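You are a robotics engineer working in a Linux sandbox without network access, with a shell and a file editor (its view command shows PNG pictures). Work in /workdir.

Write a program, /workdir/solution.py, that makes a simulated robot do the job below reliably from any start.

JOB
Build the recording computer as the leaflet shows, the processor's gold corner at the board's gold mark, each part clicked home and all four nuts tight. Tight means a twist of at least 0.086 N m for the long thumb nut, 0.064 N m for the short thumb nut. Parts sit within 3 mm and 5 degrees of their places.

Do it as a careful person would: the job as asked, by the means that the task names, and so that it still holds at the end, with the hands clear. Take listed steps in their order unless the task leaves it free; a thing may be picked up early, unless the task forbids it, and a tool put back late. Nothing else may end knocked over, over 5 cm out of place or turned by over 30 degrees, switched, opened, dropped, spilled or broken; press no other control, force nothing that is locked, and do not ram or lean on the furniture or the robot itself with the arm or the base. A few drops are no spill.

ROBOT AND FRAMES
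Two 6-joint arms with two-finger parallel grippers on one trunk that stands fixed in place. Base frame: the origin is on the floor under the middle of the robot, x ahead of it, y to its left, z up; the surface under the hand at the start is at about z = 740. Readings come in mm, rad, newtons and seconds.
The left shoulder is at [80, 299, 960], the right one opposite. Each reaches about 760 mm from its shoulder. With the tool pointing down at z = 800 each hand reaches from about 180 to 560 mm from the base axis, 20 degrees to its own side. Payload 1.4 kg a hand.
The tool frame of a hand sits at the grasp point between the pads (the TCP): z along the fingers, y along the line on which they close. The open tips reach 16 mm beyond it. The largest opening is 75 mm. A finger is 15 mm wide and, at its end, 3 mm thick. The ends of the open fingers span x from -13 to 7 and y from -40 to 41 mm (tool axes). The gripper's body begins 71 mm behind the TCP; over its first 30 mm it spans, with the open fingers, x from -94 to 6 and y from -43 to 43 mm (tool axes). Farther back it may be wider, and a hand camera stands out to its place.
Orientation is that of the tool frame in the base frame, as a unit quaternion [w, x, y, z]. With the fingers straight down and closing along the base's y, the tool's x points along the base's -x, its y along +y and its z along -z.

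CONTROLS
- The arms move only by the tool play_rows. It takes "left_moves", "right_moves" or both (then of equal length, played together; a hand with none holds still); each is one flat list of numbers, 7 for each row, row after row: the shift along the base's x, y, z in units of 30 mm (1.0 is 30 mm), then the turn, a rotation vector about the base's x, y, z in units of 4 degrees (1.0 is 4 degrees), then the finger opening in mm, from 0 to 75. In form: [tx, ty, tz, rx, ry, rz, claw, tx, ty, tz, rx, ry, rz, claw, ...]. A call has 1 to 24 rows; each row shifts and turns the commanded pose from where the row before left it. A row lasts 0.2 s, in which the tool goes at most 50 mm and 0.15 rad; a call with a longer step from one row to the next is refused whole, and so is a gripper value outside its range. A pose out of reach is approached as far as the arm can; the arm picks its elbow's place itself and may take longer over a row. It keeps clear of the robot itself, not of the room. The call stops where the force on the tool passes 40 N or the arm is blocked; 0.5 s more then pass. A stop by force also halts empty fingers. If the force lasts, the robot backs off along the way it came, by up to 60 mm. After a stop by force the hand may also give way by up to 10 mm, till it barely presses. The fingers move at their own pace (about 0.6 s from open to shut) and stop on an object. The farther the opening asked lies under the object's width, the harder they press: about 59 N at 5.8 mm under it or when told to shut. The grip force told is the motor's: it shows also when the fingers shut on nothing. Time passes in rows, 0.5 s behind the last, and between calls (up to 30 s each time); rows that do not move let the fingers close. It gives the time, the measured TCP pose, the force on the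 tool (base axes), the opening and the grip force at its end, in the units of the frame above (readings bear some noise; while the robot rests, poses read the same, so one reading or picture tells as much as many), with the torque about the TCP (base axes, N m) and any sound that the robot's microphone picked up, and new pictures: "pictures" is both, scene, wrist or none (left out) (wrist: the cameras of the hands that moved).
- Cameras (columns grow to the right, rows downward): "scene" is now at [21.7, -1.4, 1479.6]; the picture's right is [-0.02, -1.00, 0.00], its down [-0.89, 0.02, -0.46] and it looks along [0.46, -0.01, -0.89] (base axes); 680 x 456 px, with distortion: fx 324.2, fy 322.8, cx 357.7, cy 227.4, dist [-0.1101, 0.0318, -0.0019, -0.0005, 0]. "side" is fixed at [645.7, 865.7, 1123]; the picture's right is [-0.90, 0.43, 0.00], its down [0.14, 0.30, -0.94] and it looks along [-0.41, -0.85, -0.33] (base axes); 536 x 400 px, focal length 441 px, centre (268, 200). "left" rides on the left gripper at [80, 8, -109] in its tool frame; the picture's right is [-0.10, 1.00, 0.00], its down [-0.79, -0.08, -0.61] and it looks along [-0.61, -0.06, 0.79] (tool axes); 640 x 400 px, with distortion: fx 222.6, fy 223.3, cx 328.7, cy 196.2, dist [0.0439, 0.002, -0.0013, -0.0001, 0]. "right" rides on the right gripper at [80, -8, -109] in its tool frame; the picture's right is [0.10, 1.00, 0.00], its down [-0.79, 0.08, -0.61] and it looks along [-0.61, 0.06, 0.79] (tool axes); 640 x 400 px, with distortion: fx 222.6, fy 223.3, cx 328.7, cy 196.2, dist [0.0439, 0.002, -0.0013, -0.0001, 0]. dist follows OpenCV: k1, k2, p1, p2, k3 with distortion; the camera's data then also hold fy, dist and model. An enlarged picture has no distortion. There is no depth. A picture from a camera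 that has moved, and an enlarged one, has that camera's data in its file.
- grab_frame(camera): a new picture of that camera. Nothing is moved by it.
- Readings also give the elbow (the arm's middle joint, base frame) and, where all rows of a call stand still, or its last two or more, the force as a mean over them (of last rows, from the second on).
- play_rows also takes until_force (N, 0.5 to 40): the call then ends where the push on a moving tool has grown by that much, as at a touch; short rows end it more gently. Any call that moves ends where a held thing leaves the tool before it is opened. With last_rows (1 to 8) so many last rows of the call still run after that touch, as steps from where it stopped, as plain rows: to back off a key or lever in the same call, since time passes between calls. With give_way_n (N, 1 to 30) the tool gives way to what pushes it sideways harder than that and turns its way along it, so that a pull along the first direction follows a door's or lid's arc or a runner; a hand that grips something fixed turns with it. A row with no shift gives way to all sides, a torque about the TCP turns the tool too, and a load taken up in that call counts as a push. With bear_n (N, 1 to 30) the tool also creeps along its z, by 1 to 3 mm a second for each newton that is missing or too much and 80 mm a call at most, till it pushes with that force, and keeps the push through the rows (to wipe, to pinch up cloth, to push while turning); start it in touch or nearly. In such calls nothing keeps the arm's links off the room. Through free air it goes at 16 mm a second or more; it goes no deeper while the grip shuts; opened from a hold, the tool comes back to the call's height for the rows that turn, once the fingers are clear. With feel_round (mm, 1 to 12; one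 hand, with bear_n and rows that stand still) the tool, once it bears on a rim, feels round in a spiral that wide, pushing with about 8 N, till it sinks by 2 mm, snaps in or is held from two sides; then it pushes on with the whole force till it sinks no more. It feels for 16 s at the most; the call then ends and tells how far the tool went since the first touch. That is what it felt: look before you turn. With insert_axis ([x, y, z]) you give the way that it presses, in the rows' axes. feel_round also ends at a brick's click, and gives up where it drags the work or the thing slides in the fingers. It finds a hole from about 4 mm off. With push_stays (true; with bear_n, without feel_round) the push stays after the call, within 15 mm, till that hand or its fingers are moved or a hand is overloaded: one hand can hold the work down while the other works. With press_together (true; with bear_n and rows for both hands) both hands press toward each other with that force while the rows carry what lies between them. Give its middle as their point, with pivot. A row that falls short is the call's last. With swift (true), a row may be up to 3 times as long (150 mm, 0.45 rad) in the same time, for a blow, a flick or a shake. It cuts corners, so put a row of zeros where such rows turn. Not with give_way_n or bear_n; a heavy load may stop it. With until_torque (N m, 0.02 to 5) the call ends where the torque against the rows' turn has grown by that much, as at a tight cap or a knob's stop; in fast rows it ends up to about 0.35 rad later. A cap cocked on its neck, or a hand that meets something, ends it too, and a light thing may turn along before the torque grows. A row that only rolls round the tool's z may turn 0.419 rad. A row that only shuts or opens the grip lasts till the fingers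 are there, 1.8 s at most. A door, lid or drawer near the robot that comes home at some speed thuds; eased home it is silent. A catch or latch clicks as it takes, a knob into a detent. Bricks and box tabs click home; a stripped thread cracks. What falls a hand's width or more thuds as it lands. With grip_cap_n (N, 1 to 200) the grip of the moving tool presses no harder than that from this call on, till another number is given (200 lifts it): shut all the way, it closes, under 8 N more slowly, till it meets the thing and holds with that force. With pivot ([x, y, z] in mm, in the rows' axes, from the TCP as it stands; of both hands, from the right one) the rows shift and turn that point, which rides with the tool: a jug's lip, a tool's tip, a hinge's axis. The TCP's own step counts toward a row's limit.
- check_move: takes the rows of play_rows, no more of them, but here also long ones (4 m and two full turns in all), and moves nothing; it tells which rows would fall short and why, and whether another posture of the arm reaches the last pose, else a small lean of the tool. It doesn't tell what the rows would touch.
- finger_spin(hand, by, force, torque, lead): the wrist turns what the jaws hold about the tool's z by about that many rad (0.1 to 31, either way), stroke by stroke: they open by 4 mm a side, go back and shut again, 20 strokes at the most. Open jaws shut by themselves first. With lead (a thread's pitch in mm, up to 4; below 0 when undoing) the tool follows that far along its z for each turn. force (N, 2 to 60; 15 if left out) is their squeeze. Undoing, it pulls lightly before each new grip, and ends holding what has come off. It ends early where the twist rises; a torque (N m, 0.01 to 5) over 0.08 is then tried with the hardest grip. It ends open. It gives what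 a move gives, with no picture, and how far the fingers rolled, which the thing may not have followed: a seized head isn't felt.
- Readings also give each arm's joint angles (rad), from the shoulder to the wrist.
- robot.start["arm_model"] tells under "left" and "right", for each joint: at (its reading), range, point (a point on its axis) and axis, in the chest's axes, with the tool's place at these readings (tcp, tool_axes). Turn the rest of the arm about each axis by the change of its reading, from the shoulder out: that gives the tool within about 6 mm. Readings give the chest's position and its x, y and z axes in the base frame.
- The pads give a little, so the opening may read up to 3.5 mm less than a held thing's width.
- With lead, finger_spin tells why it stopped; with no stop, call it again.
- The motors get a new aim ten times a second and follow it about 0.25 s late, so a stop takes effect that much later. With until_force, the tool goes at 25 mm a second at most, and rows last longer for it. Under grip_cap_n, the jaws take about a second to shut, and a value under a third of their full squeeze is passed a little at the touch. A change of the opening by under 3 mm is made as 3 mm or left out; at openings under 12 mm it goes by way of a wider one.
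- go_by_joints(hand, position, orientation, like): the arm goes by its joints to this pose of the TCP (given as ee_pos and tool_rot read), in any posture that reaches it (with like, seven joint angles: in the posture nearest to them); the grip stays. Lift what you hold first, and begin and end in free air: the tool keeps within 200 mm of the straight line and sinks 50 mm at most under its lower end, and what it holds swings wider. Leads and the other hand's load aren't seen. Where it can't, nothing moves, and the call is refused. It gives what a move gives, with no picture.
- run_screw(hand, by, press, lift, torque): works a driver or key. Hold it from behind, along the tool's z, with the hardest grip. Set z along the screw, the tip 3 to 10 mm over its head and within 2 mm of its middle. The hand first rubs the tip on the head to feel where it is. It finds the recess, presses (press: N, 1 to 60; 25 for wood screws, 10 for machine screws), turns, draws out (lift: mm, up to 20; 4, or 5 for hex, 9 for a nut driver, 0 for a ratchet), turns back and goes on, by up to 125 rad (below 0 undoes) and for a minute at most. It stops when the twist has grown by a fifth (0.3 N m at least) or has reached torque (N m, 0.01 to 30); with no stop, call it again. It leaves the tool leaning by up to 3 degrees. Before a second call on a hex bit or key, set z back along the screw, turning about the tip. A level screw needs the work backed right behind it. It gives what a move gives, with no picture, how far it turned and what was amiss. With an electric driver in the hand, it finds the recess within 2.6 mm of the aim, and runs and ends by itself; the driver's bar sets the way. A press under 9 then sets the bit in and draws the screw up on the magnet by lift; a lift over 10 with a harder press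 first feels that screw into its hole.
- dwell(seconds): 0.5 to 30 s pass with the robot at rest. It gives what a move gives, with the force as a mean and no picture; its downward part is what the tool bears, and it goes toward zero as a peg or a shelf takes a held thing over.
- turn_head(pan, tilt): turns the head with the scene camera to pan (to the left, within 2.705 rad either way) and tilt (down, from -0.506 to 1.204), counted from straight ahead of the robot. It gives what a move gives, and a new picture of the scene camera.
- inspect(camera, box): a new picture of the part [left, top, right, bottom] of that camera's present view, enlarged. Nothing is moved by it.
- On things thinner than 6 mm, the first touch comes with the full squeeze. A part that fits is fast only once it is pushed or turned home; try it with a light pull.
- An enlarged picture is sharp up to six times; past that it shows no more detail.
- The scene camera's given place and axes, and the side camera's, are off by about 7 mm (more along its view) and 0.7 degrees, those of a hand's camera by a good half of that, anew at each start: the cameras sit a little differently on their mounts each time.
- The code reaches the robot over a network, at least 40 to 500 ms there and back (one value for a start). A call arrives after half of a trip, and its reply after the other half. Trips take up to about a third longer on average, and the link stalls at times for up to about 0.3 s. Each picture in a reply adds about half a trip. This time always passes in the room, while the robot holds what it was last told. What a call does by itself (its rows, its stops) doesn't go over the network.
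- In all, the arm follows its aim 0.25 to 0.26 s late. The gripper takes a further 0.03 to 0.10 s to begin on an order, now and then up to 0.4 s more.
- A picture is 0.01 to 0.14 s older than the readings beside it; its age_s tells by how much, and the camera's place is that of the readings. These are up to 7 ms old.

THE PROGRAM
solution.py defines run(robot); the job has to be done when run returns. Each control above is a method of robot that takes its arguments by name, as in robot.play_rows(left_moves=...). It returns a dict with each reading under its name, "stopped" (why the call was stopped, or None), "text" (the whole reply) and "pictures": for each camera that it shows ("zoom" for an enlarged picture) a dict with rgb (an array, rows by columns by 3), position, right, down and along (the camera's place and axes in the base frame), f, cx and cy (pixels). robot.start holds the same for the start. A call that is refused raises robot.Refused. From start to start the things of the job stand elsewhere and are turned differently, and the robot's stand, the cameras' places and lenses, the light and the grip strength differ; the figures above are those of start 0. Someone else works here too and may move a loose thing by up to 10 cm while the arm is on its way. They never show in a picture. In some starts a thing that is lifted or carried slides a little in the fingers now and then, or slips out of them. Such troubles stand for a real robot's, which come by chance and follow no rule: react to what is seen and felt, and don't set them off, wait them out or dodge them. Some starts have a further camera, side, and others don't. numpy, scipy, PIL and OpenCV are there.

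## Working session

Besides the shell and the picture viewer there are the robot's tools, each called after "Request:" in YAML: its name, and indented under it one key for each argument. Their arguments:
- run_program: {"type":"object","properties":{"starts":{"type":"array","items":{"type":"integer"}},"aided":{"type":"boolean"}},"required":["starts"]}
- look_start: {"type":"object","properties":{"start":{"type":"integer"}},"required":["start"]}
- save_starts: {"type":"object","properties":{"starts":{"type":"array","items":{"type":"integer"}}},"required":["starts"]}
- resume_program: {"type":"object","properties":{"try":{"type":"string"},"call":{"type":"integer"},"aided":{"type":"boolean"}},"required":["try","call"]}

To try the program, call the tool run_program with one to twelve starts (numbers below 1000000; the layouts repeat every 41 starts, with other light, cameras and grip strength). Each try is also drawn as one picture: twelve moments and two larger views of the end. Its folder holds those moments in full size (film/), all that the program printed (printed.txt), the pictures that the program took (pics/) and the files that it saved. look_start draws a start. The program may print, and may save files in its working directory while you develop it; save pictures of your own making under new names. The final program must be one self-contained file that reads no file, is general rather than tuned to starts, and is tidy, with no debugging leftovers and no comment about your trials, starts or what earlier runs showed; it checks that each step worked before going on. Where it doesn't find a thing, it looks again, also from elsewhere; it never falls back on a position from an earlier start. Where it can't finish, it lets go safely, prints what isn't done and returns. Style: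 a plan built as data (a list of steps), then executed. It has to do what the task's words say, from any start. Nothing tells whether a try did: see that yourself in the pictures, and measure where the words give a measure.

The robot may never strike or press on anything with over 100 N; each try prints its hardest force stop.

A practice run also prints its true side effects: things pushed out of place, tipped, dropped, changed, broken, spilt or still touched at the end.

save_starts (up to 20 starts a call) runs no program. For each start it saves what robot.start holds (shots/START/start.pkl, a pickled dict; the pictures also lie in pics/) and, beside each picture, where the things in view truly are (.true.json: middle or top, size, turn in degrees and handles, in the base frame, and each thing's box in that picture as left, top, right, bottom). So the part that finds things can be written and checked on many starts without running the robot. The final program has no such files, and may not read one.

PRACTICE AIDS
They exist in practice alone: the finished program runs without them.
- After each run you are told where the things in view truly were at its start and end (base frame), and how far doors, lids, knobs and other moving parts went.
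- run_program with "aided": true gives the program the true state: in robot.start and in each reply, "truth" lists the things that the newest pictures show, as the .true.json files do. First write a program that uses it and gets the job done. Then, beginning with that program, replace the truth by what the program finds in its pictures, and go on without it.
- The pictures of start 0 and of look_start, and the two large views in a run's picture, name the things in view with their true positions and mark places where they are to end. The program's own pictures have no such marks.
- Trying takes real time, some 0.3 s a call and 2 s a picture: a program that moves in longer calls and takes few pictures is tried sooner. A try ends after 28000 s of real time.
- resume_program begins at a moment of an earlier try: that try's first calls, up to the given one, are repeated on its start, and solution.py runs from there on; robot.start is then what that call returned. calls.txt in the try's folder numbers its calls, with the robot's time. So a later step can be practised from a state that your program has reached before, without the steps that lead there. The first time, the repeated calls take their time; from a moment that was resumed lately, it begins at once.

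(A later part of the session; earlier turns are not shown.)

```bash
cd /workdir; cat src/c_vision.py
```

```text
from b_models import *


# ---------------------------------------------------------------- pictures

def camera_pose(shot):
    told = axes(*unit(np.array([shot["right"], shot["down"], shot["along"]], float)))
    return at(turn(turn_of(told)), shot["position"])


class Picture:
    """An undistorted picture, the pose of the camera that took it, and the bodies that stood in its way."""

    def __init__(self, rgb, f, centre, pose, screens=()):
        self.rgb = rgb
        self.f = f
        self.centre = np.array(centre, float)
        self.pose = pose
        self.screens = list(screens)
        self.size = np.array(rgb.shape[1::-1])
        self.cache = {}

    def cut(self, points, grain=0.0):
        """The part that shows these points, made no finer than a grain in mm; None if they are out of sight."""
        if apply(inv(self.pose), points)[:, 2].min() < 10:
            return self
        pixels = self.project(points)
        low, high = (np.clip(p, 0, self.size).astype(int) for p in (pixels.min(0), pixels.max(0)))
        if (high - low).min() < 12:
            return None
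        rgb = self.rgb[low[1]:high[1], low[0]:high[0]]
        scale = min(1.0, self.grain(points).mean() / max(grain, 1e-6))
        if scale < 1:
            rgb = cv2.resize(rgb, None, fx=scale, fy=scale, interpolation=cv2.INTER_AREA)
        return Picture(rgb, self.f * scale, (self.centre - low + 0.5) * scale - 0.5, self.pose, self.screens)

    def from_above(self, xs, ys, z, cell):
        """The picture as it would be with the camera turned straight down, showing a rectangle at height z."""
        size = int((xs[1] - xs[0]) / cell), int((ys[1] - ys[0]) / cell)
        part = self.cut(np.array(list(itertools.product(xs, ys, [z]))), 0.7 * cell)
        if part is None:
            return None
        laid, valid = part.plan_view(shift(xs[0], ys[1], z) @ np.diag([cell, -cell, 1, 1]), size)
        centre = (self.eye[0] - xs[0]) / cell, (ys[1] - self.eye[1]) / cell
        view = Picture(laid, (self.eye[2] - z) / cell, centre, axes(X, -Y, -Z, self.eye), self.screens)
        view.valid = cv2.erode(valid, np.ones((5, 5)))
        return view

    def free_of(self, bodies, margin=0):
        """A mask of the pixels where none of the bodies shows."""
        mask = np.zeros(self.size[::-1], np.uint8)
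        for shape, T in bodies:
            for corners in shape.corners:
                points = apply(T, corners)
                if apply(inv(self.pose), points)[:, 2].min() > 5:
                    cv2.fillConvexPoly(mask, cv2.convexHull(self.project(points).astype(np.int32)), 1)
        return 1 - cv2.dilate(mask, np.ones((2 * margin + 1,) * 2))

    @property
    def eye(self):
        return self.pose[:3, 3]

    def project(self, points):
        p = apply(inv(self.pose), points)
        return self.f * p[..., :2] / np.maximum(p[..., 2:], 1.0) + self.centre

    def rays(self, pixels):
        p = (np.asarray(pixels, float) - self.centre) / self.f
        return np.concatenate([p, np.ones_like(p[..., :1])], -1) @ self.pose[:3, :3].T

    def on_level(self, pixels, z):
        way = self.rays(pixels)
        return self.eye + way * (z - self.eye[2]) / way[..., 2:]

    def inside(self, pixels, border=3):
        return ((pixels > border) & (pixels < self.size - 1 - border)).all(-1)

    def grain(self, points):
        """Millimetres per pixel at these points."""
        return np.maximum(apply(inv(self.pose), points)[..., 2], 1.0) / self.f

    def slopes(self, points):
        """How the pixels of points move as the points move: n x 2 x 3."""
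        p = apply(inv(self.pose), points)
        R = self.pose[:3, :3].T
        return (R[None, :2] - (p[:, :2] / p[:, 2:])[:, :, None] * R[None, 2:]) * (self.f / p[:, 2])[:, None, None]

    def smooth(self, sigma=0.7):
        if sigma not in self.cache:
            self.cache[sigma] = cv2.GaussianBlur(self.rgb.astype(np.float32), (0, 0), sigma)
        return self.cache[sigma]

    def plan_view(self, grid, size, image=None):
        """The picture laid on a plane; grid takes (column, row, 0) to the world. Also gives where it is valid."""
        K = np.array([[self.f, 0, self.centre[0]], [0, self.f, self.centre[1]], [0, 0, 1]])
        H = K @ (inv(self.pose) @ grid)[:3, [0, 1, 3]]
        laid = cv2.warpPerspective(self.rgb if image is None else image, H, size, borderMode=cv2.BORDER_REPLICATE,
                                   flags=cv2.INTER_LINEAR | cv2.WARP_INVERSE_MAP)
        full = np.pad(np.ones(self.size[::-1] - 4, np.uint8), 2)
        valid = cv2.warpPerspective(full, H, size, flags=cv2.INTER_NEAREST | cv2.WARP_INVERSE_MAP)
        ahead = H[2, 0] * np.arange(size[0]) + H[2, 1] * np.arange(size[1])[:, None] + H[2, 2] > 1
        return laid, valid & ahead


def mosaic(tiles):
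    """One picture from overlapping enlargements by the same camera."""
    f = np.median([tile.f for tile in tiles])
    spans = np.array([(np.array([[0, 0], tile.size]) - tile.centre) * f / tile.f for tile in tiles])
    low = spans.min((0, 1))
    whole = np.zeros(tuple((spans.max((0, 1)) - low)[::-1].astype(int) + 2) + (3,), np.uint8)
    filled = np.zeros(whole.shape[:2], np.uint8)
    for tile, span in zip(tiles, spans):
        (left, top), (right, bottom) = (span - low).astype(int) + [[2], [-2]]
        scale = f / tile.f
        A = np.c_[scale * np.eye(2), -scale * tile.centre - low - (left, top)]
        laid = cv2.warpAffine(tile.rgb, A, (right - left, bottom - top), flags=cv2.INTER_CUBIC)
        depth = cv2.distanceTransform(np.pad(np.ones(laid.shape[:2], np.uint8), 1), cv2.DIST_L1, 3)[1:-1, 1:-1]
        area = slice(top, bottom), slice(left, right)
        whole[area] = cv2.blendLinear(laid, whole[area], depth, filled[area].astype(np.float32))
        filled[area] = np.maximum(filled[area], np.minimum(depth, 255))
    return Picture(whole, f, -low, tiles[0].pose)


def sample(image, pixels):
    shape = pixels.shape[:-1]
    pixels = pixels.reshape(-1, 2).astype(np.float32)
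    count = len(pixels)
    pixels = np.pad(pixels, ((0, 256 - count % 256), (0, 0))).reshape(-1, 256, 2)
    values = cv2.remap(image, pixels, None, cv2.INTER_LINEAR, borderMode=cv2.BORDER_REPLICATE)
    return values.reshape((-1,) + image.shape[2:])[:count].reshape(shape + image.shape[2:])


def rigid_slopes(points, pivot):
    """How points move with a small turn about a pivot and a small shift: n x 3 x 6."""
    arms = points - pivot
    return np.concatenate([np.stack([np.cross(a, arms) for a in (X, Y, Z)], -1),
                           np.broadcast_to(np.eye(3), (len(points), 3, 3))], -1)


def spread(degrees, mm):
    """Information matrix of a pose that is known this well in each axis."""
    return np.diag(np.r_[rad(np.ones(3) * degrees), np.ones(3) * mm] ** -2.0)


# ---------------------------------------------------------------- texture charts, by which a camera finds its pose

def texture(rgb, sigma):
    grey = np.log(rgb.astype(np.float32).mean(2) + 12)
    fine = cv2.GaussianBlur(grey, (0, 0), sigma) - cv2.GaussianBlur(grey, (0, 0), 3.5 * sigma)
    return fine / np.sqrt(cv2.GaussianBlur(fine * fine, (0, 0), 6 * sigma) + 1e-5)


class Chart:
    """The texture of a flat surface, laid out from pictures of known pose."""

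    def __init__(self, pictures, frame, xs, ys, z, cell, patch):
        self.frame = frame
        self.cell = cell
        self.half = int(patch / cell / 2)
        self.grid = shift(xs[0], ys[0], z) @ np.diag([cell, cell, 1, 1])
        self.size = int((xs[1] - xs[0]) / cell), int((ys[1] - ys[0]) / cell)
        total = np.zeros(self.size[::-1] + (4,), np.float32)
        for picture in pictures:
            laid, valid = picture.plan_view(frame @ self.grid, self.size)
            weight = cv2.distanceTransform(np.pad(valid, 1), cv2.DIST_L2, 3)[1:-1, 1:-1, None] ** 2
            total += np.dstack([laid, valid]) * weight
        self.rgb = total[..., :3] / (total[..., 3:] + 1e-6)
        self.valid = (total[..., 3] > 0).astype(np.uint8)
        self.texture = texture(self.rgb, 1.2)

    def forget(self, picture, bodies):
        """Blanks what the bodies covered in a picture."""
        free = picture.free_of(bodies, 2)
        self.valid &= picture.plan_view(self.frame @ self.grid, self.size, free)[0]

    def points(self, cells):
        cells = np.asarray(cells, float)
        return apply(self.frame @ self.grid, np.concatenate([cells, 0 * cells[..., :1]], -1))

    def cells(self, points):
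        return apply(np.linalg.inv(self.frame @ self.grid), points)[..., :2]

    def patches(self, picture, bodies, most):
        """Middles of patches of the chart that the picture should show freely and sharply."""
        h = self.half
        cells = np.mgrid[h:self.size[0] - h:h, h:self.size[1] - h:h].reshape(2, -1).T
        cells = cells[cv2.blur(self.valid.astype(np.float32), (2 * h + 1, 2 * h + 1))[cells[:, 1], cells[:, 0]] > 0.9]
        middles = self.points(cells)
        sight = middles - picture.eye
        coarse = picture.grain(middles) * norm(sight, axis=1) / np.maximum(-sight[:, 2], 1)
        cells = cells[picture.inside(picture.project(middles)) & (coarse < 4.0 * self.cell)]
        probes = self.points(cells[:, None] + 0.8 * h * np.array(list(itertools.product((-1, 0, 1), repeat=2))))
        free = picture.inside(picture.project(probes), 0).all(1)
        cells, probes = cells[free], probes[free]
        covered = hidden(bodies + picture.screens, picture.eye, probes.reshape(-1, 3) + 0.3 * Z).reshape(-1, 9)
        cells = cells[covered.sum(1) <= 1]
        return cells[np.random.default_rng(0).permutation(len(cells))[:most]]

    def matches(self, picture, cells, reach):
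        """For each patch that is found: its point, its pixel and the weights of its two directions."""
        h, r = self.half, int(reach / self.cell) + 2
        if not len(cells):
            return []
        low = cells.min(0) - h - r - 8
        size = tuple(int(v) for v in cells.max(0) + h + r + 9 - low)
        finest = np.percentile(picture.grain(self.points(cells)), 30)
        source = picture.smooth(round(max(0.3, 0.4 * self.cell / finest), 1))
        seen = texture(picture.plan_view(self.frame @ self.grid @ shift(*low), size, source)[0], 1.2)
        found = []
        for cell in cells:
            (x, y), (u, v) = cell, cell - low
            score = cv2.matchTemplate(seen[v - h - r:v + h + r + 1, u - h - r:u + h + r + 1],
                                      self.texture[y - h:y + h + 1, x - h:x + h + 1], cv2.TM_CCOEFF_NORMED)
            _, best, _, (i, j) = cv2.minMaxLoc(score)
            if best < 0.5 or min(i, j) == 0 or max(i, j) == 2 * r:
                continue
            s = score[j - 1:j + 2, i - 1:i + 2]
            twist = (s[0, 2] + s[2, 0] - s[0, 0] - s[2, 2]) / 4
            bend = np.array([[2 * best - s[1, 0] - s[1, 2], twist], [twist, 2 * best - s[0, 1] - s[2, 1]]])
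            firm, ways = np.linalg.eigh(bend)
            firm = np.maximum(firm, 1e-3)
            offset = ways @ (ways.T @ [s[1, 2] - s[1, 0], s[2, 1] - s[0, 1]] / 2 / firm)
            place = self.points(cell + [i - r, j - r] + np.clip(offset, -1, 1))
            weights = (ways * np.sqrt(firm / (1.05 - best))).T @ self.frame[:2, :2].T / self.cell
            found.append((self.points(cell), picture.project(place), 3.0 * weights))
        return found


def locate(picture, charts, bodies, reach, degrees, mm):
    """Corrects the picture's pose by the charts. Gives the number of agreeing patches and the pose's covariance."""
    guess, prior = picture.pose, spread(degrees, mm)
    agreeing, information = 0, prior
    while True:
        found = [m for chart in charts for m in chart.matches(picture, chart.patches(picture, bodies, 160), reach)]
        if len(found) < 6:
            picture.pose = guess
            return 0, np.linalg.inv(prior)
        points, pixels, weights = (np.array(column) for column in zip(*found))

        def misfit():
            seen = picture.on_level(pixels, points[:, 2:])
            way = (seen - picture.eye) / (seen - picture.eye)[:, 2:]
            J = rigid_slopes(seen, picture.eye)
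            return np.einsum("nij,nj->ni", weights, (points - seen)[:, :2]), weights @ (J - way[:, :, None] * J[:, 2:])[:, :2]

        if reach > 4:
            miss, J = misfit()
            picks = np.random.default_rng(0).integers(len(points), size=(400, 4))
            A, b = J[picks].reshape(-1, 8, 6), miss[picks].reshape(-1, 8, 1)
            steps = np.linalg.solve(A.transpose(0, 2, 1) @ A + prior, A.transpose(0, 2, 1) @ b)[..., 0]
            votes = np.exp(-((miss - np.einsum("nij,kj->kni", J, steps)) ** 2).sum(2) / 30).sum(1)
            picture.pose = nudged(picture.pose, steps[votes.argmax()])
        for scale in (5, 3, 2, 1.5, 1.5, 1.5):
            miss, J = misfit()
            trust = 1 / (1 + (miss ** 2).sum(1) / scale ** 2) ** 2
            information = np.einsum("n,nij,nik->jk", trust, J, J) + prior
            pull = np.einsum("n,nij,ni->j", trust, J, miss) + prior @ step_to(picture.pose, guess)
            picture.pose = nudged(picture.pose, np.linalg.solve(information, pull))
        agreeing = int((trust > 0.25).sum())
        if reach <= 3:
            return agreeing, np.linalg.inv(information)
        reach = 3 if reach <= 12 else 8


# ---------------------------------------------------------------- fitting shapes to the edges in pictures

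def contrast(change, level):
    """Strength of a change of colour; a change of hue counts more than one of light."""
    change = change / (level + 20)
    light = change.mean(-1, keepdims=True)
    return np.sqrt(light[..., 0] ** 2 + 4 * ((change - light) ** 2).sum(-1))


def visible_edges(picture, shape, pose, bodies):
    """Indices into the shape's outline, points, directions and weights of the edges that the picture should show."""
    rows = shape.outline(apply(inv(pose), picture.eye))
    points, tangents = apply(pose, rows[:, :3]), rows[:, 3:6] @ pose[:3, :3].T
    keep = np.flatnonzero(picture.inside(picture.project(points))
                          & (abs((tangents * unit(points - picture.eye)).sum(1)) < 0.95))
    keep = keep[~hidden([(shape, pose)], picture.eye, points[keep])]
    keep = keep[~hidden(bodies, picture.eye, points[keep])]
    keep = keep[~hidden(picture.screens, picture.eye, points[keep], 0.5)]
    return keep, points[keep], tangents[keep], rows[keep, 6]


def edge_offsets(picture, points, tangents, reach):
    """For each edge point: the way across it, how far off (mm) the likeliest edge in the picture lies, how clear it is."""
    grain = picture.grain(points)
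    slopes = picture.slopes(points)
    along = unit(np.einsum("nij,nj->ni", slopes, tangents))
    across = along[:, ::-1] * [-1, 1]
    span = np.clip(reach / grain, 2.0, 40.0)
    steps = np.linspace(-1, 1, 25 if span.max() < 10 else 61)
    gap = (span * (steps[1] - steps[0]))[:, None]
    pixels = picture.project(points)[:, None] + across[:, None] * (span[:, None] * steps)[..., None]
    image = picture.smooth()
    before, after = (sum(sample(image, pixels + (0.7 * s * across + t * along)[:, None]) for t in (-2, 0, 2)) / 3
                     for s in (-1, 1))
    strength = contrast(after - before, (before + after).mean(1, keepdims=True) / 2)
    left, middle, right = strength[:, :-2], strength[:, 1:-1], strength[:, 2:]
    clear = middle ** 2 / (middle ** 2 + 0.07 ** 2) * ((middle >= left) & (middle >= right))
    best = (clear * middle ** 0.3 * np.exp(-1.2 * steps[1:-1] ** 2)).argmax(1)[:, None]
    left, middle, right, clear = (np.take_along_axis(a, best, 1) for a in (left, middle, right, clear))
    fine = np.clip((right - left) / (2 * np.maximum(2 * middle - left - right, 1e-6)), -1, 1)
    offsets = (span[:, None] * steps[best + 1] + fine * gap)[:, 0]
    return np.einsum("ni,nij->nj", across, slopes) * grain[:, None], offsets * grain, clear[:, 0]


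def fit(shape, pose, pictures, bodies, prior, reaches=(3, 1.5, 0.8), guess=None):
    """Moves a shape onto its edges. Gives the pose, the share of its edges that were found, and the information."""
    guess = pose if guess is None else guess
    share, information = 0.0, prior
    for reach in reaches:
        seen = [(p, *visible_edges(p, shape, pose, bodies)[1:]) for p in pictures]
        seen = [(p, apply(inv(pose), points), tangents, weights) for p, points, tangents, weights in seen if len(points) > 3]
        if not seen:
            return pose, 0.0, prior
        for _ in range(3):
            columns = []
            for picture, local, tangents, weights in seen:
                points = apply(pose, local)
                ways, offsets, clear = edge_offsets(picture, points, tangents, reach)
                J = np.einsum("ni,nij->nj", ways, rigid_slopes(points, pose[:3, 3]))
                columns.append((J, offsets, clear, weights, picture.grain(points) + 0.15))
            J, offsets, clear, weights, grain = (np.concatenate(c) for c in zip(*columns))
            step = np.zeros(6)
            for scale in (0.8, 0.5, 0.3, 0.3):
                scale = np.maximum(scale * reach, 0.7 * grain)
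                trust = weights * clear / (1 + ((offsets - J @ step) / scale) ** 2) ** 2 / (grain + 0.3 * scale) ** 2
                information = J.T @ (J * trust[:, None]) + prior
                step = np.linalg.solve(information, J.T @ (trust * offsets) + prior @ step_to(pose, guess))
            pose = nudged(pose, step)
            share = (weights * clear * np.exp(-((offsets - J @ step) / (1.3 * grain)) ** 2)).sum() / weights.sum()
    return pose, share, information


# ---------------------------------------------------------------- searching for shapes

HUES = {"red": (-8, 26, 0.35), "orange": (-53, 15, 0.5), "gold": (-82, 16, 0.5), "green": (186, 28, 0.17),
        "blue": (130, 26, 0.38), "purple": (67, 25, 0.35)}


def chroma(rgb):
    light = np.log(rgb.astype(np.float32) + 4)
    return light[..., ::2] - light[..., 1:2]


def likeness(rgb, wood, colour):
    """From 0 to 1: how much each pixel has a colour, given the chroma of the wood as this camera sees it."""
    a, b = np.moveaxis(chroma(rgb) - np.float32(wood), -1, 0)
    if colour == "grey":
        return np.clip((0.77 * b - 0.64 * a - 0.07) / 0.1, 0, 1) * np.clip((0.3 - np.hypot(a + 0.2, b - 0.25)) / 0.08, 0, 1)
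    hue, width, least = HUES[colour]
    off = abs((np.degrees(np.arctan2(b - 0.14, a + 0.12)) - hue + 180) % 360 - 180)
    return np.clip((width - off) / 5 + 0.5, 0, 1) * np.clip((np.hypot(a + 0.12, b - 0.14) - least) / 0.1, 0, 1)


def edge_field(picture, blur):
    """At each pixel, how clearly an edge runs nearby, as a vector at twice the edge's angle."""
    image = picture.smooth(0.8)
    level = image.mean(2, keepdims=True) + 20
    changes = [cv2.Sobel(image, -1, dx, 1 - dx) / level / 4 for dx in (1, 0)]
    gx, gy = (np.dstack([g.mean(2), 2 * (g - g.mean(2, keepdims=True))]) for g in changes)
    xx, yy, xy = (gx * gx).sum(2), (gy * gy).sum(2), (gx * gy).sum(2)
    field = np.dstack([yy - xx, -2 * xy]) / (xx + yy + 0.13 ** 2)[..., None]
    field = cv2.GaussianBlur(field, (0, 0), blur) * max(1.0, 1.1 * blur)
    return field / np.maximum(norm(field, axis=2, keepdims=True), 1)


def hunt(picture, wood, shape, poses, radius, cell, bodies):
    """Slides the shape, in each of the poses, over the table by up to a radius. Gives (score, pose), best first."""
    middle, size = shape.ball()
    x, y, z = apply(poses[0], middle)
    half = int(size * norm(picture.eye - (x, y, z)) / (picture.eye[2] - z) / cell) + 3
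    reach = (half + 0.5) * cell + radius
    view = picture.from_above(pm(reach, x), pm(reach, y), z, cell)
    if view is None:
        return []
    layers = np.dstack([edge_field(view, 1.0)] + [likeness(view.smooth(), wood, colour) for colour in shape.spots])
    layers = (layers * (view.valid * view.free_of(bodies + view.screens))[..., None]).astype(np.float32)
    corner = view.project([x, y, z]) - half
    found = []
    for pose in poses:
        stamp = np.zeros((2 * half + 1, 2 * half + 1, layers.shape[2]), np.float32)

        def mark(points, layer, values):
            u, v = np.clip(np.round(view.project(points) - corner), 0, 2 * half).astype(int).T
            np.add.at(stamp, (v, u, layer), values)

        eye = apply(inv(pose), view.eye)
        rows = shape.outline(eye)
        rows = rows[~shape.hides(eye, rows[:, :3])]
        points = apply(pose, rows[:, :3])
        along = unit(view.project(points + rows[:, 3:6] @ pose[:3, :3].T) - view.project(points))
        weights = rows[:, 6] / rows[:, 6].sum()
        mark(points, 0, weights * (along[:, 0] ** 2 - along[:, 1] ** 2))
        mark(points, 1, weights * 2 * along[:, 0] * along[:, 1])
        for layer, spots in enumerate(shape.spots.values(), 2):
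            spots = spots[~shape.hides(eye, spots)]
            mark(apply(pose, spots), layer, 0.5 / len(shape.spots) / max(len(spots), 1))
        _, score, _, place = cv2.minMaxLoc(cv2.matchTemplate(layers, stamp, cv2.TM_CCORR))
        found.append((score, shift(*(place - corner) * [cell, -cell]) @ pose))
    return sorted(found, key=lambda entry: -entry[0])


def colour_share(picture, wood, shape, pose, bodies):
    """How well the picture shows the shape's colours where they should be."""
    shares = []
    for colour, spots in shape.spots.items():
        points = apply(pose, spots)
        points = points[picture.inside(picture.project(points))]
        points = points[~hidden([(shape, pose)] + bodies + picture.screens, picture.eye, points)]
        if len(points) > 2:
            shares.append(likeness(sample(picture.smooth(), picture.project(points)), wood, colour).mean())
    return np.mean(shares) if shares else 0.5
```

```bash
cd /workdir; cat src/d_finding.py src/e_arm.py
```

```text
from c_vision import *

AREA = (130, 780), (-660, 720)
SEARCH_ORDER = [SOUND, MEMORY, CHIP_COOLER, FAN, GRAPHICS, HEAT_SINK, PROCESSOR, DRIVE, SHORT_NUT, LONG_NUT]
NEIGHBOURS = {(MEMORY, MEMORY): [(-32, 0, 20), (32, 0, 20)], (DRIVE, DRIVE): [(35, 0, 50), (-35, 0, 50)],
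              (PROCESSOR, DRIVE): [(52, 0, 29), (87, 0, 29)]}


# ---------------------------------------------------------------- finding things in the head's picture

@dataclass(eq=False)
class Thing:
    kind: Kind
    pose: np.ndarray
    rest: Rest
    score: float = 0.0

    @property
    def body(self):
        return self.kind.shape, self.pose

    @property
    def middle(self):
        return apply(self.pose, self.kind.shape.ball()[0])

    def surround(self, margin):
        """Corners of a box round it."""
        points = apply(self.pose, self.kind.shape.wire)
        return np.array(list(itertools.product(*zip(points.min(0) - margin, points.max(0) + margin))))

    def slack(self, across):
        """How firmly it is taken to stay in its pose during a fit."""
        return spread([self.rest.degrees, self.rest.degrees, 20], [across, across, self.rest.mm])


class Finder:
    """Finds things of known kinds in one picture of the table."""

    def __init__(self, picture, bodies, wood=None):
        self.picture = picture
        self.bodies = list(bodies)
        self.view = picture.from_above(*AREA, TABLE, 2.0)
        self.wood = np.median(chroma(self.view.rgb[60:-60, 70:250]), (0, 1)) if wood is None else wood
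        field = edge_field(self.view, 0.5)
        self.corners = cv2.GaussianBlur(norm(field, axis=2), (0, 0), 3) - norm(cv2.GaussianBlur(field, (0, 0), 3), axis=2)

    def peaks(self, evidence, blur, gap, least, count):
        """Places on the table where the evidence peaks, apart from what is known already."""
        evidence = evidence * self.view.valid * self.view.free_of(self.bodies + self.view.screens, 2)
        evidence = cv2.GaussianBlur(evidence.astype(np.float32), (0, 0), blur / 2)
        places = []
        while len(places) < count and evidence.max() > least:
            place = cv2.minMaxLoc(evidence)[3]
            cv2.circle(evidence, place, int(gap / 2), 0, -1)
            places.append(self.view.on_level(np.array(place), TABLE))
        return places

    def seeds(self, kind):
        """Where to look for a kind: first by its colour, then wherever there are corners."""
        size = kind.shape.ball()[1]
        places = []
        if kind.colour:
            evidence = likeness(self.view.smooth(), self.wood, kind.colour) * (self.corners if kind.colour == "grey" else 1)
            places = self.peaks(evidence, 0.3 * size, 0.9 * size, 0.01, 4)
        return places + self.peaks(self.corners, max(3.0, 0.15 * size), 0.9 * size, 0.04, 3 if places else 12)

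    def refine(self, thing, reach):
        """Fits a thing to the picture and scores it."""
        shape, guess = thing.kind.shape, thing.pose
        for grain, reaches in ((reach / 3.5, (reach, reach / 2)), (0, (1.6, 0.9))):
            part = self.picture.cut(thing.surround(2 * reach), grain)
            if part is None:
                return thing
            thing.pose, share, _ = fit(shape, thing.pose, [part], self.bodies, thing.slack(10), reaches, guess)
        colour = colour_share(part, self.wood, shape, thing.pose, self.bodies)
        telling = thing.kind.colour or (thing.kind is LONG_NUT and abs(thing.rest.down[2]) < 0.9)
        thing.score = share * (0.5 + 0.5 * colour if telling else 1.0) - 0.04 * thing.rest.rare
        return thing

    def near(self, kind, seed, radius, rests):
        """The best match of a kind within a radius of a place on the table."""
        middle, size = kind.shape.ball()
        cell = float(np.clip(size / 28, 1.0, 4.0))
        tries = []
        for rest in rests:
            folds = (kind.folds or 1000) if abs(rest.down[2]) > 0.99 else 1
            yaws = np.linspace(0, 2 * PI / folds, int(np.ceil(2.6 * size / cell / folds)), endpoint=False)
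            poses = [kind.resting(rest, yaw) for yaw in yaws]
            x, y, _ = self.view.on_level(self.view.project(seed), apply(poses[0], middle)[2])
            found = hunt(self.picture, self.wood, kind.shape, [shift(x, y) @ T for T in poses], radius, cell, self.bodies)
            others = [entry for entry in found if apart(entry[1], found[0][1])[1] > 40]
            tries += [(score, Thing(kind, pose, rest)) for score, pose in found[:1] + others[:1]]
        tries.sort(key=lambda entry: -entry[0])
        things = [self.refine(thing, 2.2 * cell) for score, thing in tries[:4] if score > 0.7 * tries[0][0]]
        return max(things, key=lambda thing: thing.score, default=None)

    def find(self, kind, hints=(), radius=None, least=0.46):
        """The best match of a kind, or None; it looks at the hinted places first. It counts as known from then on."""
        seeds = list(hints) + ([] if radius else self.seeds(kind))
        best = None
        for rare, seed in itertools.product((False, True), seeds):
            rests = [rest for rest in kind.rests if rest.rare == rare]
            thing = self.near(kind, seed, radius or 0.5 * kind.shape.ball()[1] + 14, rests)
            if thing and thing.score > (best.score if best else least):
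                best = thing
            if best and best.score > 0.58:
                break
        if best:
            self.bodies.append(best.body)
        return best

    def behind(self, point):
        """The place on the table that the camera sees behind a point."""
        return self.view.on_level(self.view.project(point), TABLE)

    def parts(self, wanted):
        """Looks for one part of each kind listed; those that stand in a row give one another away."""
        found = []
        for kind in sorted(wanted, key=SEARCH_ORDER.index):
            hints = [apply(thing.pose, place) for thing in found for place in NEIGHBOURS.get((thing.kind, kind), ())]
            hints = [self.behind(point) for point in hints if all(norm(point - t.middle) > 15 for t in found)]
            thing = self.find(kind, hints)
            found += [thing] if thing else []
        return found

    def furniture(self, frame, parts):
        """The racks and the pin board."""
        found = []
        x, y, _ = frame.middle
        for kind, owner, offset, otherwise in ((MEMORY_RACK, MEMORY, (0, 0, 0), (x + 100, y + 300)),
                                               (STAND, DRIVE, (-35, 0, 0), (x + 120, y - 350)),
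                                               (CARD_RACK, GRAPHICS, (102, -30, 0), (x - 100, y + 330)),
                                               (PIN_BOARD, None, None, (x - 130, y - 330))):
            places = [apply(t.pose, offset) for t in parts if t.kind is owner and t.rest is owner.rests[0]]
            seed = np.r_[np.mean(places, 0)[:2] if places else otherwise, TABLE]
            thing = self.find(kind, [seed], 30 if places else 190, 0.25)
            found += [thing] if thing else []
        return found
from d_finding import *


# ---------------------------------------------------------------- kinematics

UPPER_ARM, FOREARM, ELBOW_BEND, WRIST = 264.0, 252.24, 0.2402, 74.0
WRIST_TO_TOOL = np.array([44.0, 0.0, 166.3])
LOWEST = np.array([-2.583, -1.535, 0.035, -1.535, 0.035, -2.059])
HIGHEST = np.array([3.019, 2.059, 3.054, 1.535, 3.106, 2.059])


def joint_places(side, q):
    """Shoulder, elbow and the two wrist points."""
    angles = np.array([q[1], q[1] + q[2] - ELBOW_BEND, q[1] + q[2] + q[3]])
    lengths = np.array([UPPER_ARM, FOREARM, WRIST])
    out, up = (np.r_[0, np.cumsum(lengths * part(angles))] for part in (np.sin, np.cos))
    return np.c_[60 + (20 + out) * np.cos(q[0]), side * ((20 + out) * np.sin(q[0]) - 300), 960 + up]


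def tool_pose(side, q):
    T = turn(Z * side * q[0]) @ turn(Y * (q[1] + q[2] + q[3])) @ turn(X * side * (q[4] - PI / 2)) @ turn(Z * side * q[5])
    return at(T, joint_places(side, q)[3] + T[:3, :3] @ WRIST_TO_TOOL)


def joints_for(side, T):
    """The joint angles for tool poses, and the room (rad) that is left to the nearest limit; negative if out of reach."""
    x, y, z = np.moveaxis(T[..., :3, 3] - T[..., :3, :3] @ WRIST_TO_TOOL - (60, -300 * side, 960), -1, 0)
    yaw = np.arctan2(y, x)
    c, s = np.cos(yaw)[..., None], np.sin(yaw)[..., None]
    ahead, aside = c * T[..., 0, :3] + s * T[..., 1, :3], c * T[..., 1, :3] - s * T[..., 0, :3]
    pitch = np.arctan2(ahead[..., 2], T[..., 2, 2]) % (2 * PI)
    out, up = np.hypot(x, y) - 20 - WRIST * np.sin(pitch), z - WRIST * np.cos(pitch)
    cosine = (out * out + up * up - UPPER_ARM ** 2 - FOREARM ** 2) / (2 * UPPER_ARM * FOREARM)
    bend = np.arccos(np.clip(cosine, -1, 1))
    lift = np.arctan2(out, up) - np.arctan2(FOREARM * np.sin(bend), UPPER_ARM + FOREARM * np.cos(bend))
    q = np.stack([side * yaw, lift, bend + ELBOW_BEND, pitch - lift - bend - ELBOW_BEND,
                  PI / 2 - side * np.arcsin(np.clip(aside[..., 2], -1, 1)), side * np.arctan2(aside[..., 0], aside[..., 1])], -1)
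    return q, np.minimum(room_of(q), 5 * (0.995 - cosine))


def room_of(q):
    """How far joint angles are from the limits and from the wrist's singular poses."""
    return np.minimum(np.minimum(q - LOWEST, HIGHEST - q).min(-1), 1.2 - abs(q[..., 4] - PI / 2))


def gravity(side, q):
    """The torque (N m) of the arm's own weight at each joint."""
    places, T = joint_places(side, q), tool_pose(side, q)
    centres = np.vstack([(places[:3] + places[1:]) / 2, places[3], apply(T, (-42, 0, -95))])
    weights = 0.00981 * np.array([1.47, 0.98, 0.47, 0.4, 0.9])
    pitch = np.array([-side * np.sin(q[0]), np.cos(q[0]), 0])
    hinges = [pitch, pitch, pitch, side * np.cross(pitch, unit(places[3] - places[2])), side * T[:3, 2]]
    levers = [weights[k:] @ (centres[k:] - places[min(k, 3)]) for k in range(5)]
    return np.r_[0, (np.cross(levers, -Z) * hinges).sum(1)]


class Calibration:
    """A Kalman filter on how the true pose of a tool differs from the pose that is read.

    Its state holds six values each for the arm's base, the joints' offsets, their sag, their play, the tool,
    and a rest in each joint that is forgotten as the arm moves on.
    """
    MEAN = np.r_[np.zeros(12), rad([0, 0.03, 0.08, 0.5, 0.7, 0.5]), rad([0.1] * 6), np.zeros(12)]
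    SPREAD = np.r_[rad([1] * 3), [9] * 3, rad([2.5] * 6), rad([0.01, 0.03, 0.06, 0.3, 0.3, 0.1]), rad([0.08] * 6),
                   rad([0.5] * 3), [1.5] * 3, rad([0.12] * 6)]

    def __init__(self, side, q):
        self.side = side
        self.q = q
        self.heading = np.zeros(6)
        self.state = self.MEAN.copy()
        self.cover = np.diag(self.SPREAD ** 2)

    def slip(self, q, state, heading):
        """True joint angles less those read."""
        offset, sag, play, _, rest = state[6:].reshape(5, 6)
        load = gravity(self.side, q)
        lean = np.tanh(load / 0.08)
        return offset + sag * load + play * (lean - (1 - abs(lean)) * heading) + rest

    def true_pose(self, state=None, q=None):
        """The true pose of the tool when these joint angles are read."""
        state, q = self.state if state is None else state, self.q if q is None else q
        middle = tool_pose(self.side, q + self.slip(q, state, self.heading))
        return nudged(np.eye(4), state[:6]) @ middle @ nudged(np.eye(4), state[24:30])

    def bare_joints(self, T):
        return joints_for(self.side, inv(nudged(np.eye(4), self.state[:6])) @ T @ inv(nudged(np.eye(4), self.state[24:30])))

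    def joints(self, T):
        """The joint angles that are read when the tool truly is at T."""
        q = self.bare_joints(T)[0]
        return q - self.slip(q, self.state, self.heading)

    def room(self, T):
        """The room that the joints have left when the tool truly is at these poses."""
        bare = self.bare_joints(T)[0]
        q = bare - self.state[6:12] - self.state[12:18] * (0, 8, 5.5, 0, 0, 0)
        wrist = T[..., :3, 3] - T[..., :3, :3] @ WRIST_TO_TOOL
        bend = np.minimum(q[..., 2], bare[..., 2]) - ELBOW_BEND
        return np.minimum(np.minimum(room_of(q), 0.7 * (bend - 0.15)), (wrist[..., 0] - 100) / 400)

    def moved(self, q):
        change, self.q = q - self.q, q
        self.heading = np.clip(self.heading + change / 0.004, -1, 1)
        keep = np.r_[np.ones(30), np.full(6, np.exp(-norm(change) / 0.8))]
        self.state *= keep
        self.cover = self.cover * np.outer(keep, keep) + np.diag((1 - keep ** 2) * self.SPREAD ** 2)

    def slopes(self, state, mount):
        here = self.true_pose(state) @ mount
        steps = np.diag(1e-3 * self.SPREAD)
        return np.array([step_to(here, self.true_pose(state + step) @ mount) for step in steps]).T / steps.diagonal()

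    def observe(self, mount, seen, cover):
        """Takes in where a point of the hand was seen; False if that is too unlikely."""
        state = self.state
        for _ in range(2):
            J = self.slopes(state, mount)
            miss = step_to(self.true_pose(state) @ mount, seen) + J @ (state - self.state)
            total = J @ self.cover @ J.T + cover
            gain = np.linalg.solve(total, J @ self.cover).T
            state = self.state + gain @ miss
        if miss @ np.linalg.solve(total, miss) > 150:
            return False
        self.state, self.cover = state, self.cover - gain @ total @ gain.T
        return True


# ---------------------------------------------------------------- an arm

def between(A, B, mm, angle):
    """Poses on the straight way from A to B, in steps no longer than given."""
    step = step_to(A, B)
    count = max(1, math.ceil(norm(step[3:]) / mm), math.ceil(norm(step[:3]) / angle))
    return [nudged(A, step * k / count) for k in range(1, count + 1)]


class Arm:
    """One arm, moved and read in true poses."""

    def __init__(self, rig, hand):
        self.rig = rig
        self.hand = hand
        self.side = HANDS[hand]
        self.command = self.reading
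        self.trail = np.zeros(6)
        self.opening = 75.0
        self.lens = rig.lenses[hand]
        self.mount = inv(self.reading) @ self.lens.pose
        self.calibration = Calibration(self.side, joints_for(self.side, self.reading)[0])
        self.held = None
        self.hold = None            # the held thing's pose in the tool's frame

    def read(self, name):
        return np.array(self.rig.readings[f"{self.hand}_{name}"], float)

    @property
    def reading(self):
        return at(turn(Rotation.from_quat(np.roll(self.read("tool_rot"), -1)).as_rotvec()), self.read("ee_pos"))

    @property
    def width(self):
        return float(self.read("grip_width"))

    @property
    def pose(self):
        return self.calibration.true_pose()

    def bodies(self, T, opening):
        """The hand and the forearm with the tool at a pose."""
        _, elbow, wrist, _ = joint_places(self.side, self.calibration.bare_joints(T)[0])
        return hand_bodies(T, opening) + [(FOREARM_SHAPE, at(swing(Z, elbow - wrist), wrist))]

    def update(self):
        self.calibration.moved(joints_for(self.side, self.reading)[0])
        if self.held:
            self.held.pose = self.pose @ self.hold

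    def play(self, commands, opening=None, **options):
        """Plays one row for each commanded pose. Gives the last reply."""
        self.opening = self.opening if opening is None else float(np.clip(opening, 0, 75))
        commands = [T for A, B in zip([self.command] + commands, commands) for T in between(A, B, 45, 0.13)]
        for first in range(0, len(commands), 24):
            rows = []
            for T in commands[first:first + 24]:
                step, self.command = step_to(self.command, T), T
                rows += [*step[3:] / 30, *step[:3] / rad(4), self.opening]
            reply = self.rig.call("play_rows", **{self.hand + "_moves": [float(v) for v in rows]}, **options)
            if reply["stopped"]:
                self.command = self.reading
                break
        return reply

    def follow(self, poses, opening=None, **options):
        """Goes through true poses, a row for each."""
        commands = [tool_pose(self.side, self.calibration.joints(T)) for T in poses]
        return self.play([nudged(T, self.trail) for T in commands], opening, **options)

    def go(self, T, pace=12.0, opening=None, **options):
        """Goes straight to a pose at so many mm a row."""
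        return self.follow(between(self.pose, T, pace, pace / 250), opening, **options)

    def settle(self, T, mm=0.7, tries=5):
        """Corrects the command until the tool rests at a pose."""
        for _ in range(tries):
            miss = step_to(self.pose, T)
            if norm(miss[3:]) < mm and norm(miss[:3]) < mm / 80:
                break
            self.trail = np.clip(self.trail + 0.7 * miss, -TRAIL, TRAIL)
            self.follow([T])

    def grip(self, opening, force=200):
        return self.play([self.command], opening, grip_cap_n=force)

    def picture(self, box):
        shot = self.rig.inspect(self.hand, box)
        return Picture(shot["rgb"], shot["f"], (shot["cx"], shot["cy"]), self.pose @ self.mount,
                       finger_bodies(self.pose, self.width))

    def find_mount(self):
        """Finds the camera's place on the hand from the outline of the fingers."""
        views = []
        for opening in (40, 75):
            self.grip(opening)
            picture = self.picture(self.lens.box(apply(inv(self.mount), [(0, -52, 0), (0, 52, 0)]), 0))
            picture.pose, picture.screens = self.mount, []
            views.append((finger_outline(self.width), picture))
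        tries = []
        for x, y in itertools.product((-8, -4, 0, 4, 8), (-6, -2, 2, 6)):
            T, total = shift(x, y), 0.0
            for reaches, (shape, picture) in zip(((3, 1.5), (1.5,), (1.5,)), views + views[:1]):
                T, share, _ = fit(shape, T, [picture], [], spread(0.4, 5), reaches, np.eye(4))
                total += share
            tries.append((total, T))
        total, T = max(tries, key=lambda entry: entry[0])
        prior, guess = spread(0.25, 5), np.eye(4)
        for shape, picture in views:
            T, share, prior = fit(shape, T, [picture], [], prior, (0.8, 0.5), guess)
            guess = T
        self.mount = inv(T) @ self.mount
        return share


TRAIL = np.r_[rad([3] * 3), [20] * 3]


class Lens:
    """Where points fall in the plain view of a camera."""

    def __init__(self, shot):
        self.pose = camera_pose(shot)
        self.size = np.array(shot["rgb"].shape[1::-1])
        self.matrix = np.array([[shot["f"], 0, shot["cx"]], [0, shot.get("fy", shot["f"]), shot["cy"]], [0, 0, 1]])
        self.dist = np.array(shot.get("dist", np.zeros(5)), float)

    def pixels(self, points):
        """Pixels of points that are given in the camera's own frame."""
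        points = np.array(points, float)
        points[:, 2] = np.maximum(points[:, 2], norm(points[:, :2], axis=1) / 1.8 + 1)
        return cv2.projectPoints(points, np.zeros(3), np.zeros(3), self.matrix, self.dist)[0][:, 0]

    def box(self, points, margin):
        """The smallest box, shaped like the whole view, that shows these points."""
        pixels = np.clip(self.pixels(points), 0, self.size)
        half = self.size * np.clip(((np.ptp(pixels, axis=0) + 2 * margin) / self.size).max(), 1 / 6, 1) / 2
        middle = np.clip((pixels.min(0) + pixels.max(0)) / 2, half, self.size - half)
        return [int(round(v)) for v in np.r_[middle - half, middle + half]]


class Rig:
    """The robot's controls, its newest readings and its two arms."""

    def __init__(self, robot):
        self.robot = robot
        self.readings = {key: value for key, value in robot.start.items() if key != "pictures"}
        self.lenses = {name: Lens(shot) for name, shot in robot.start["pictures"].items()}
        self.arms = [Arm(self, hand) for hand in HANDS]

    def call(self, control, **arguments):
        reply = getattr(self.robot, control)(**arguments)
        self.readings.update({key: value for key, value in reply.items() if key != "pictures"})
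        for arm in self.arms:
            arm.update()
        return reply

    def inspect(self, camera, box):
        return self.robot.inspect(camera=camera, box=box)["pictures"]["zoom"]
```

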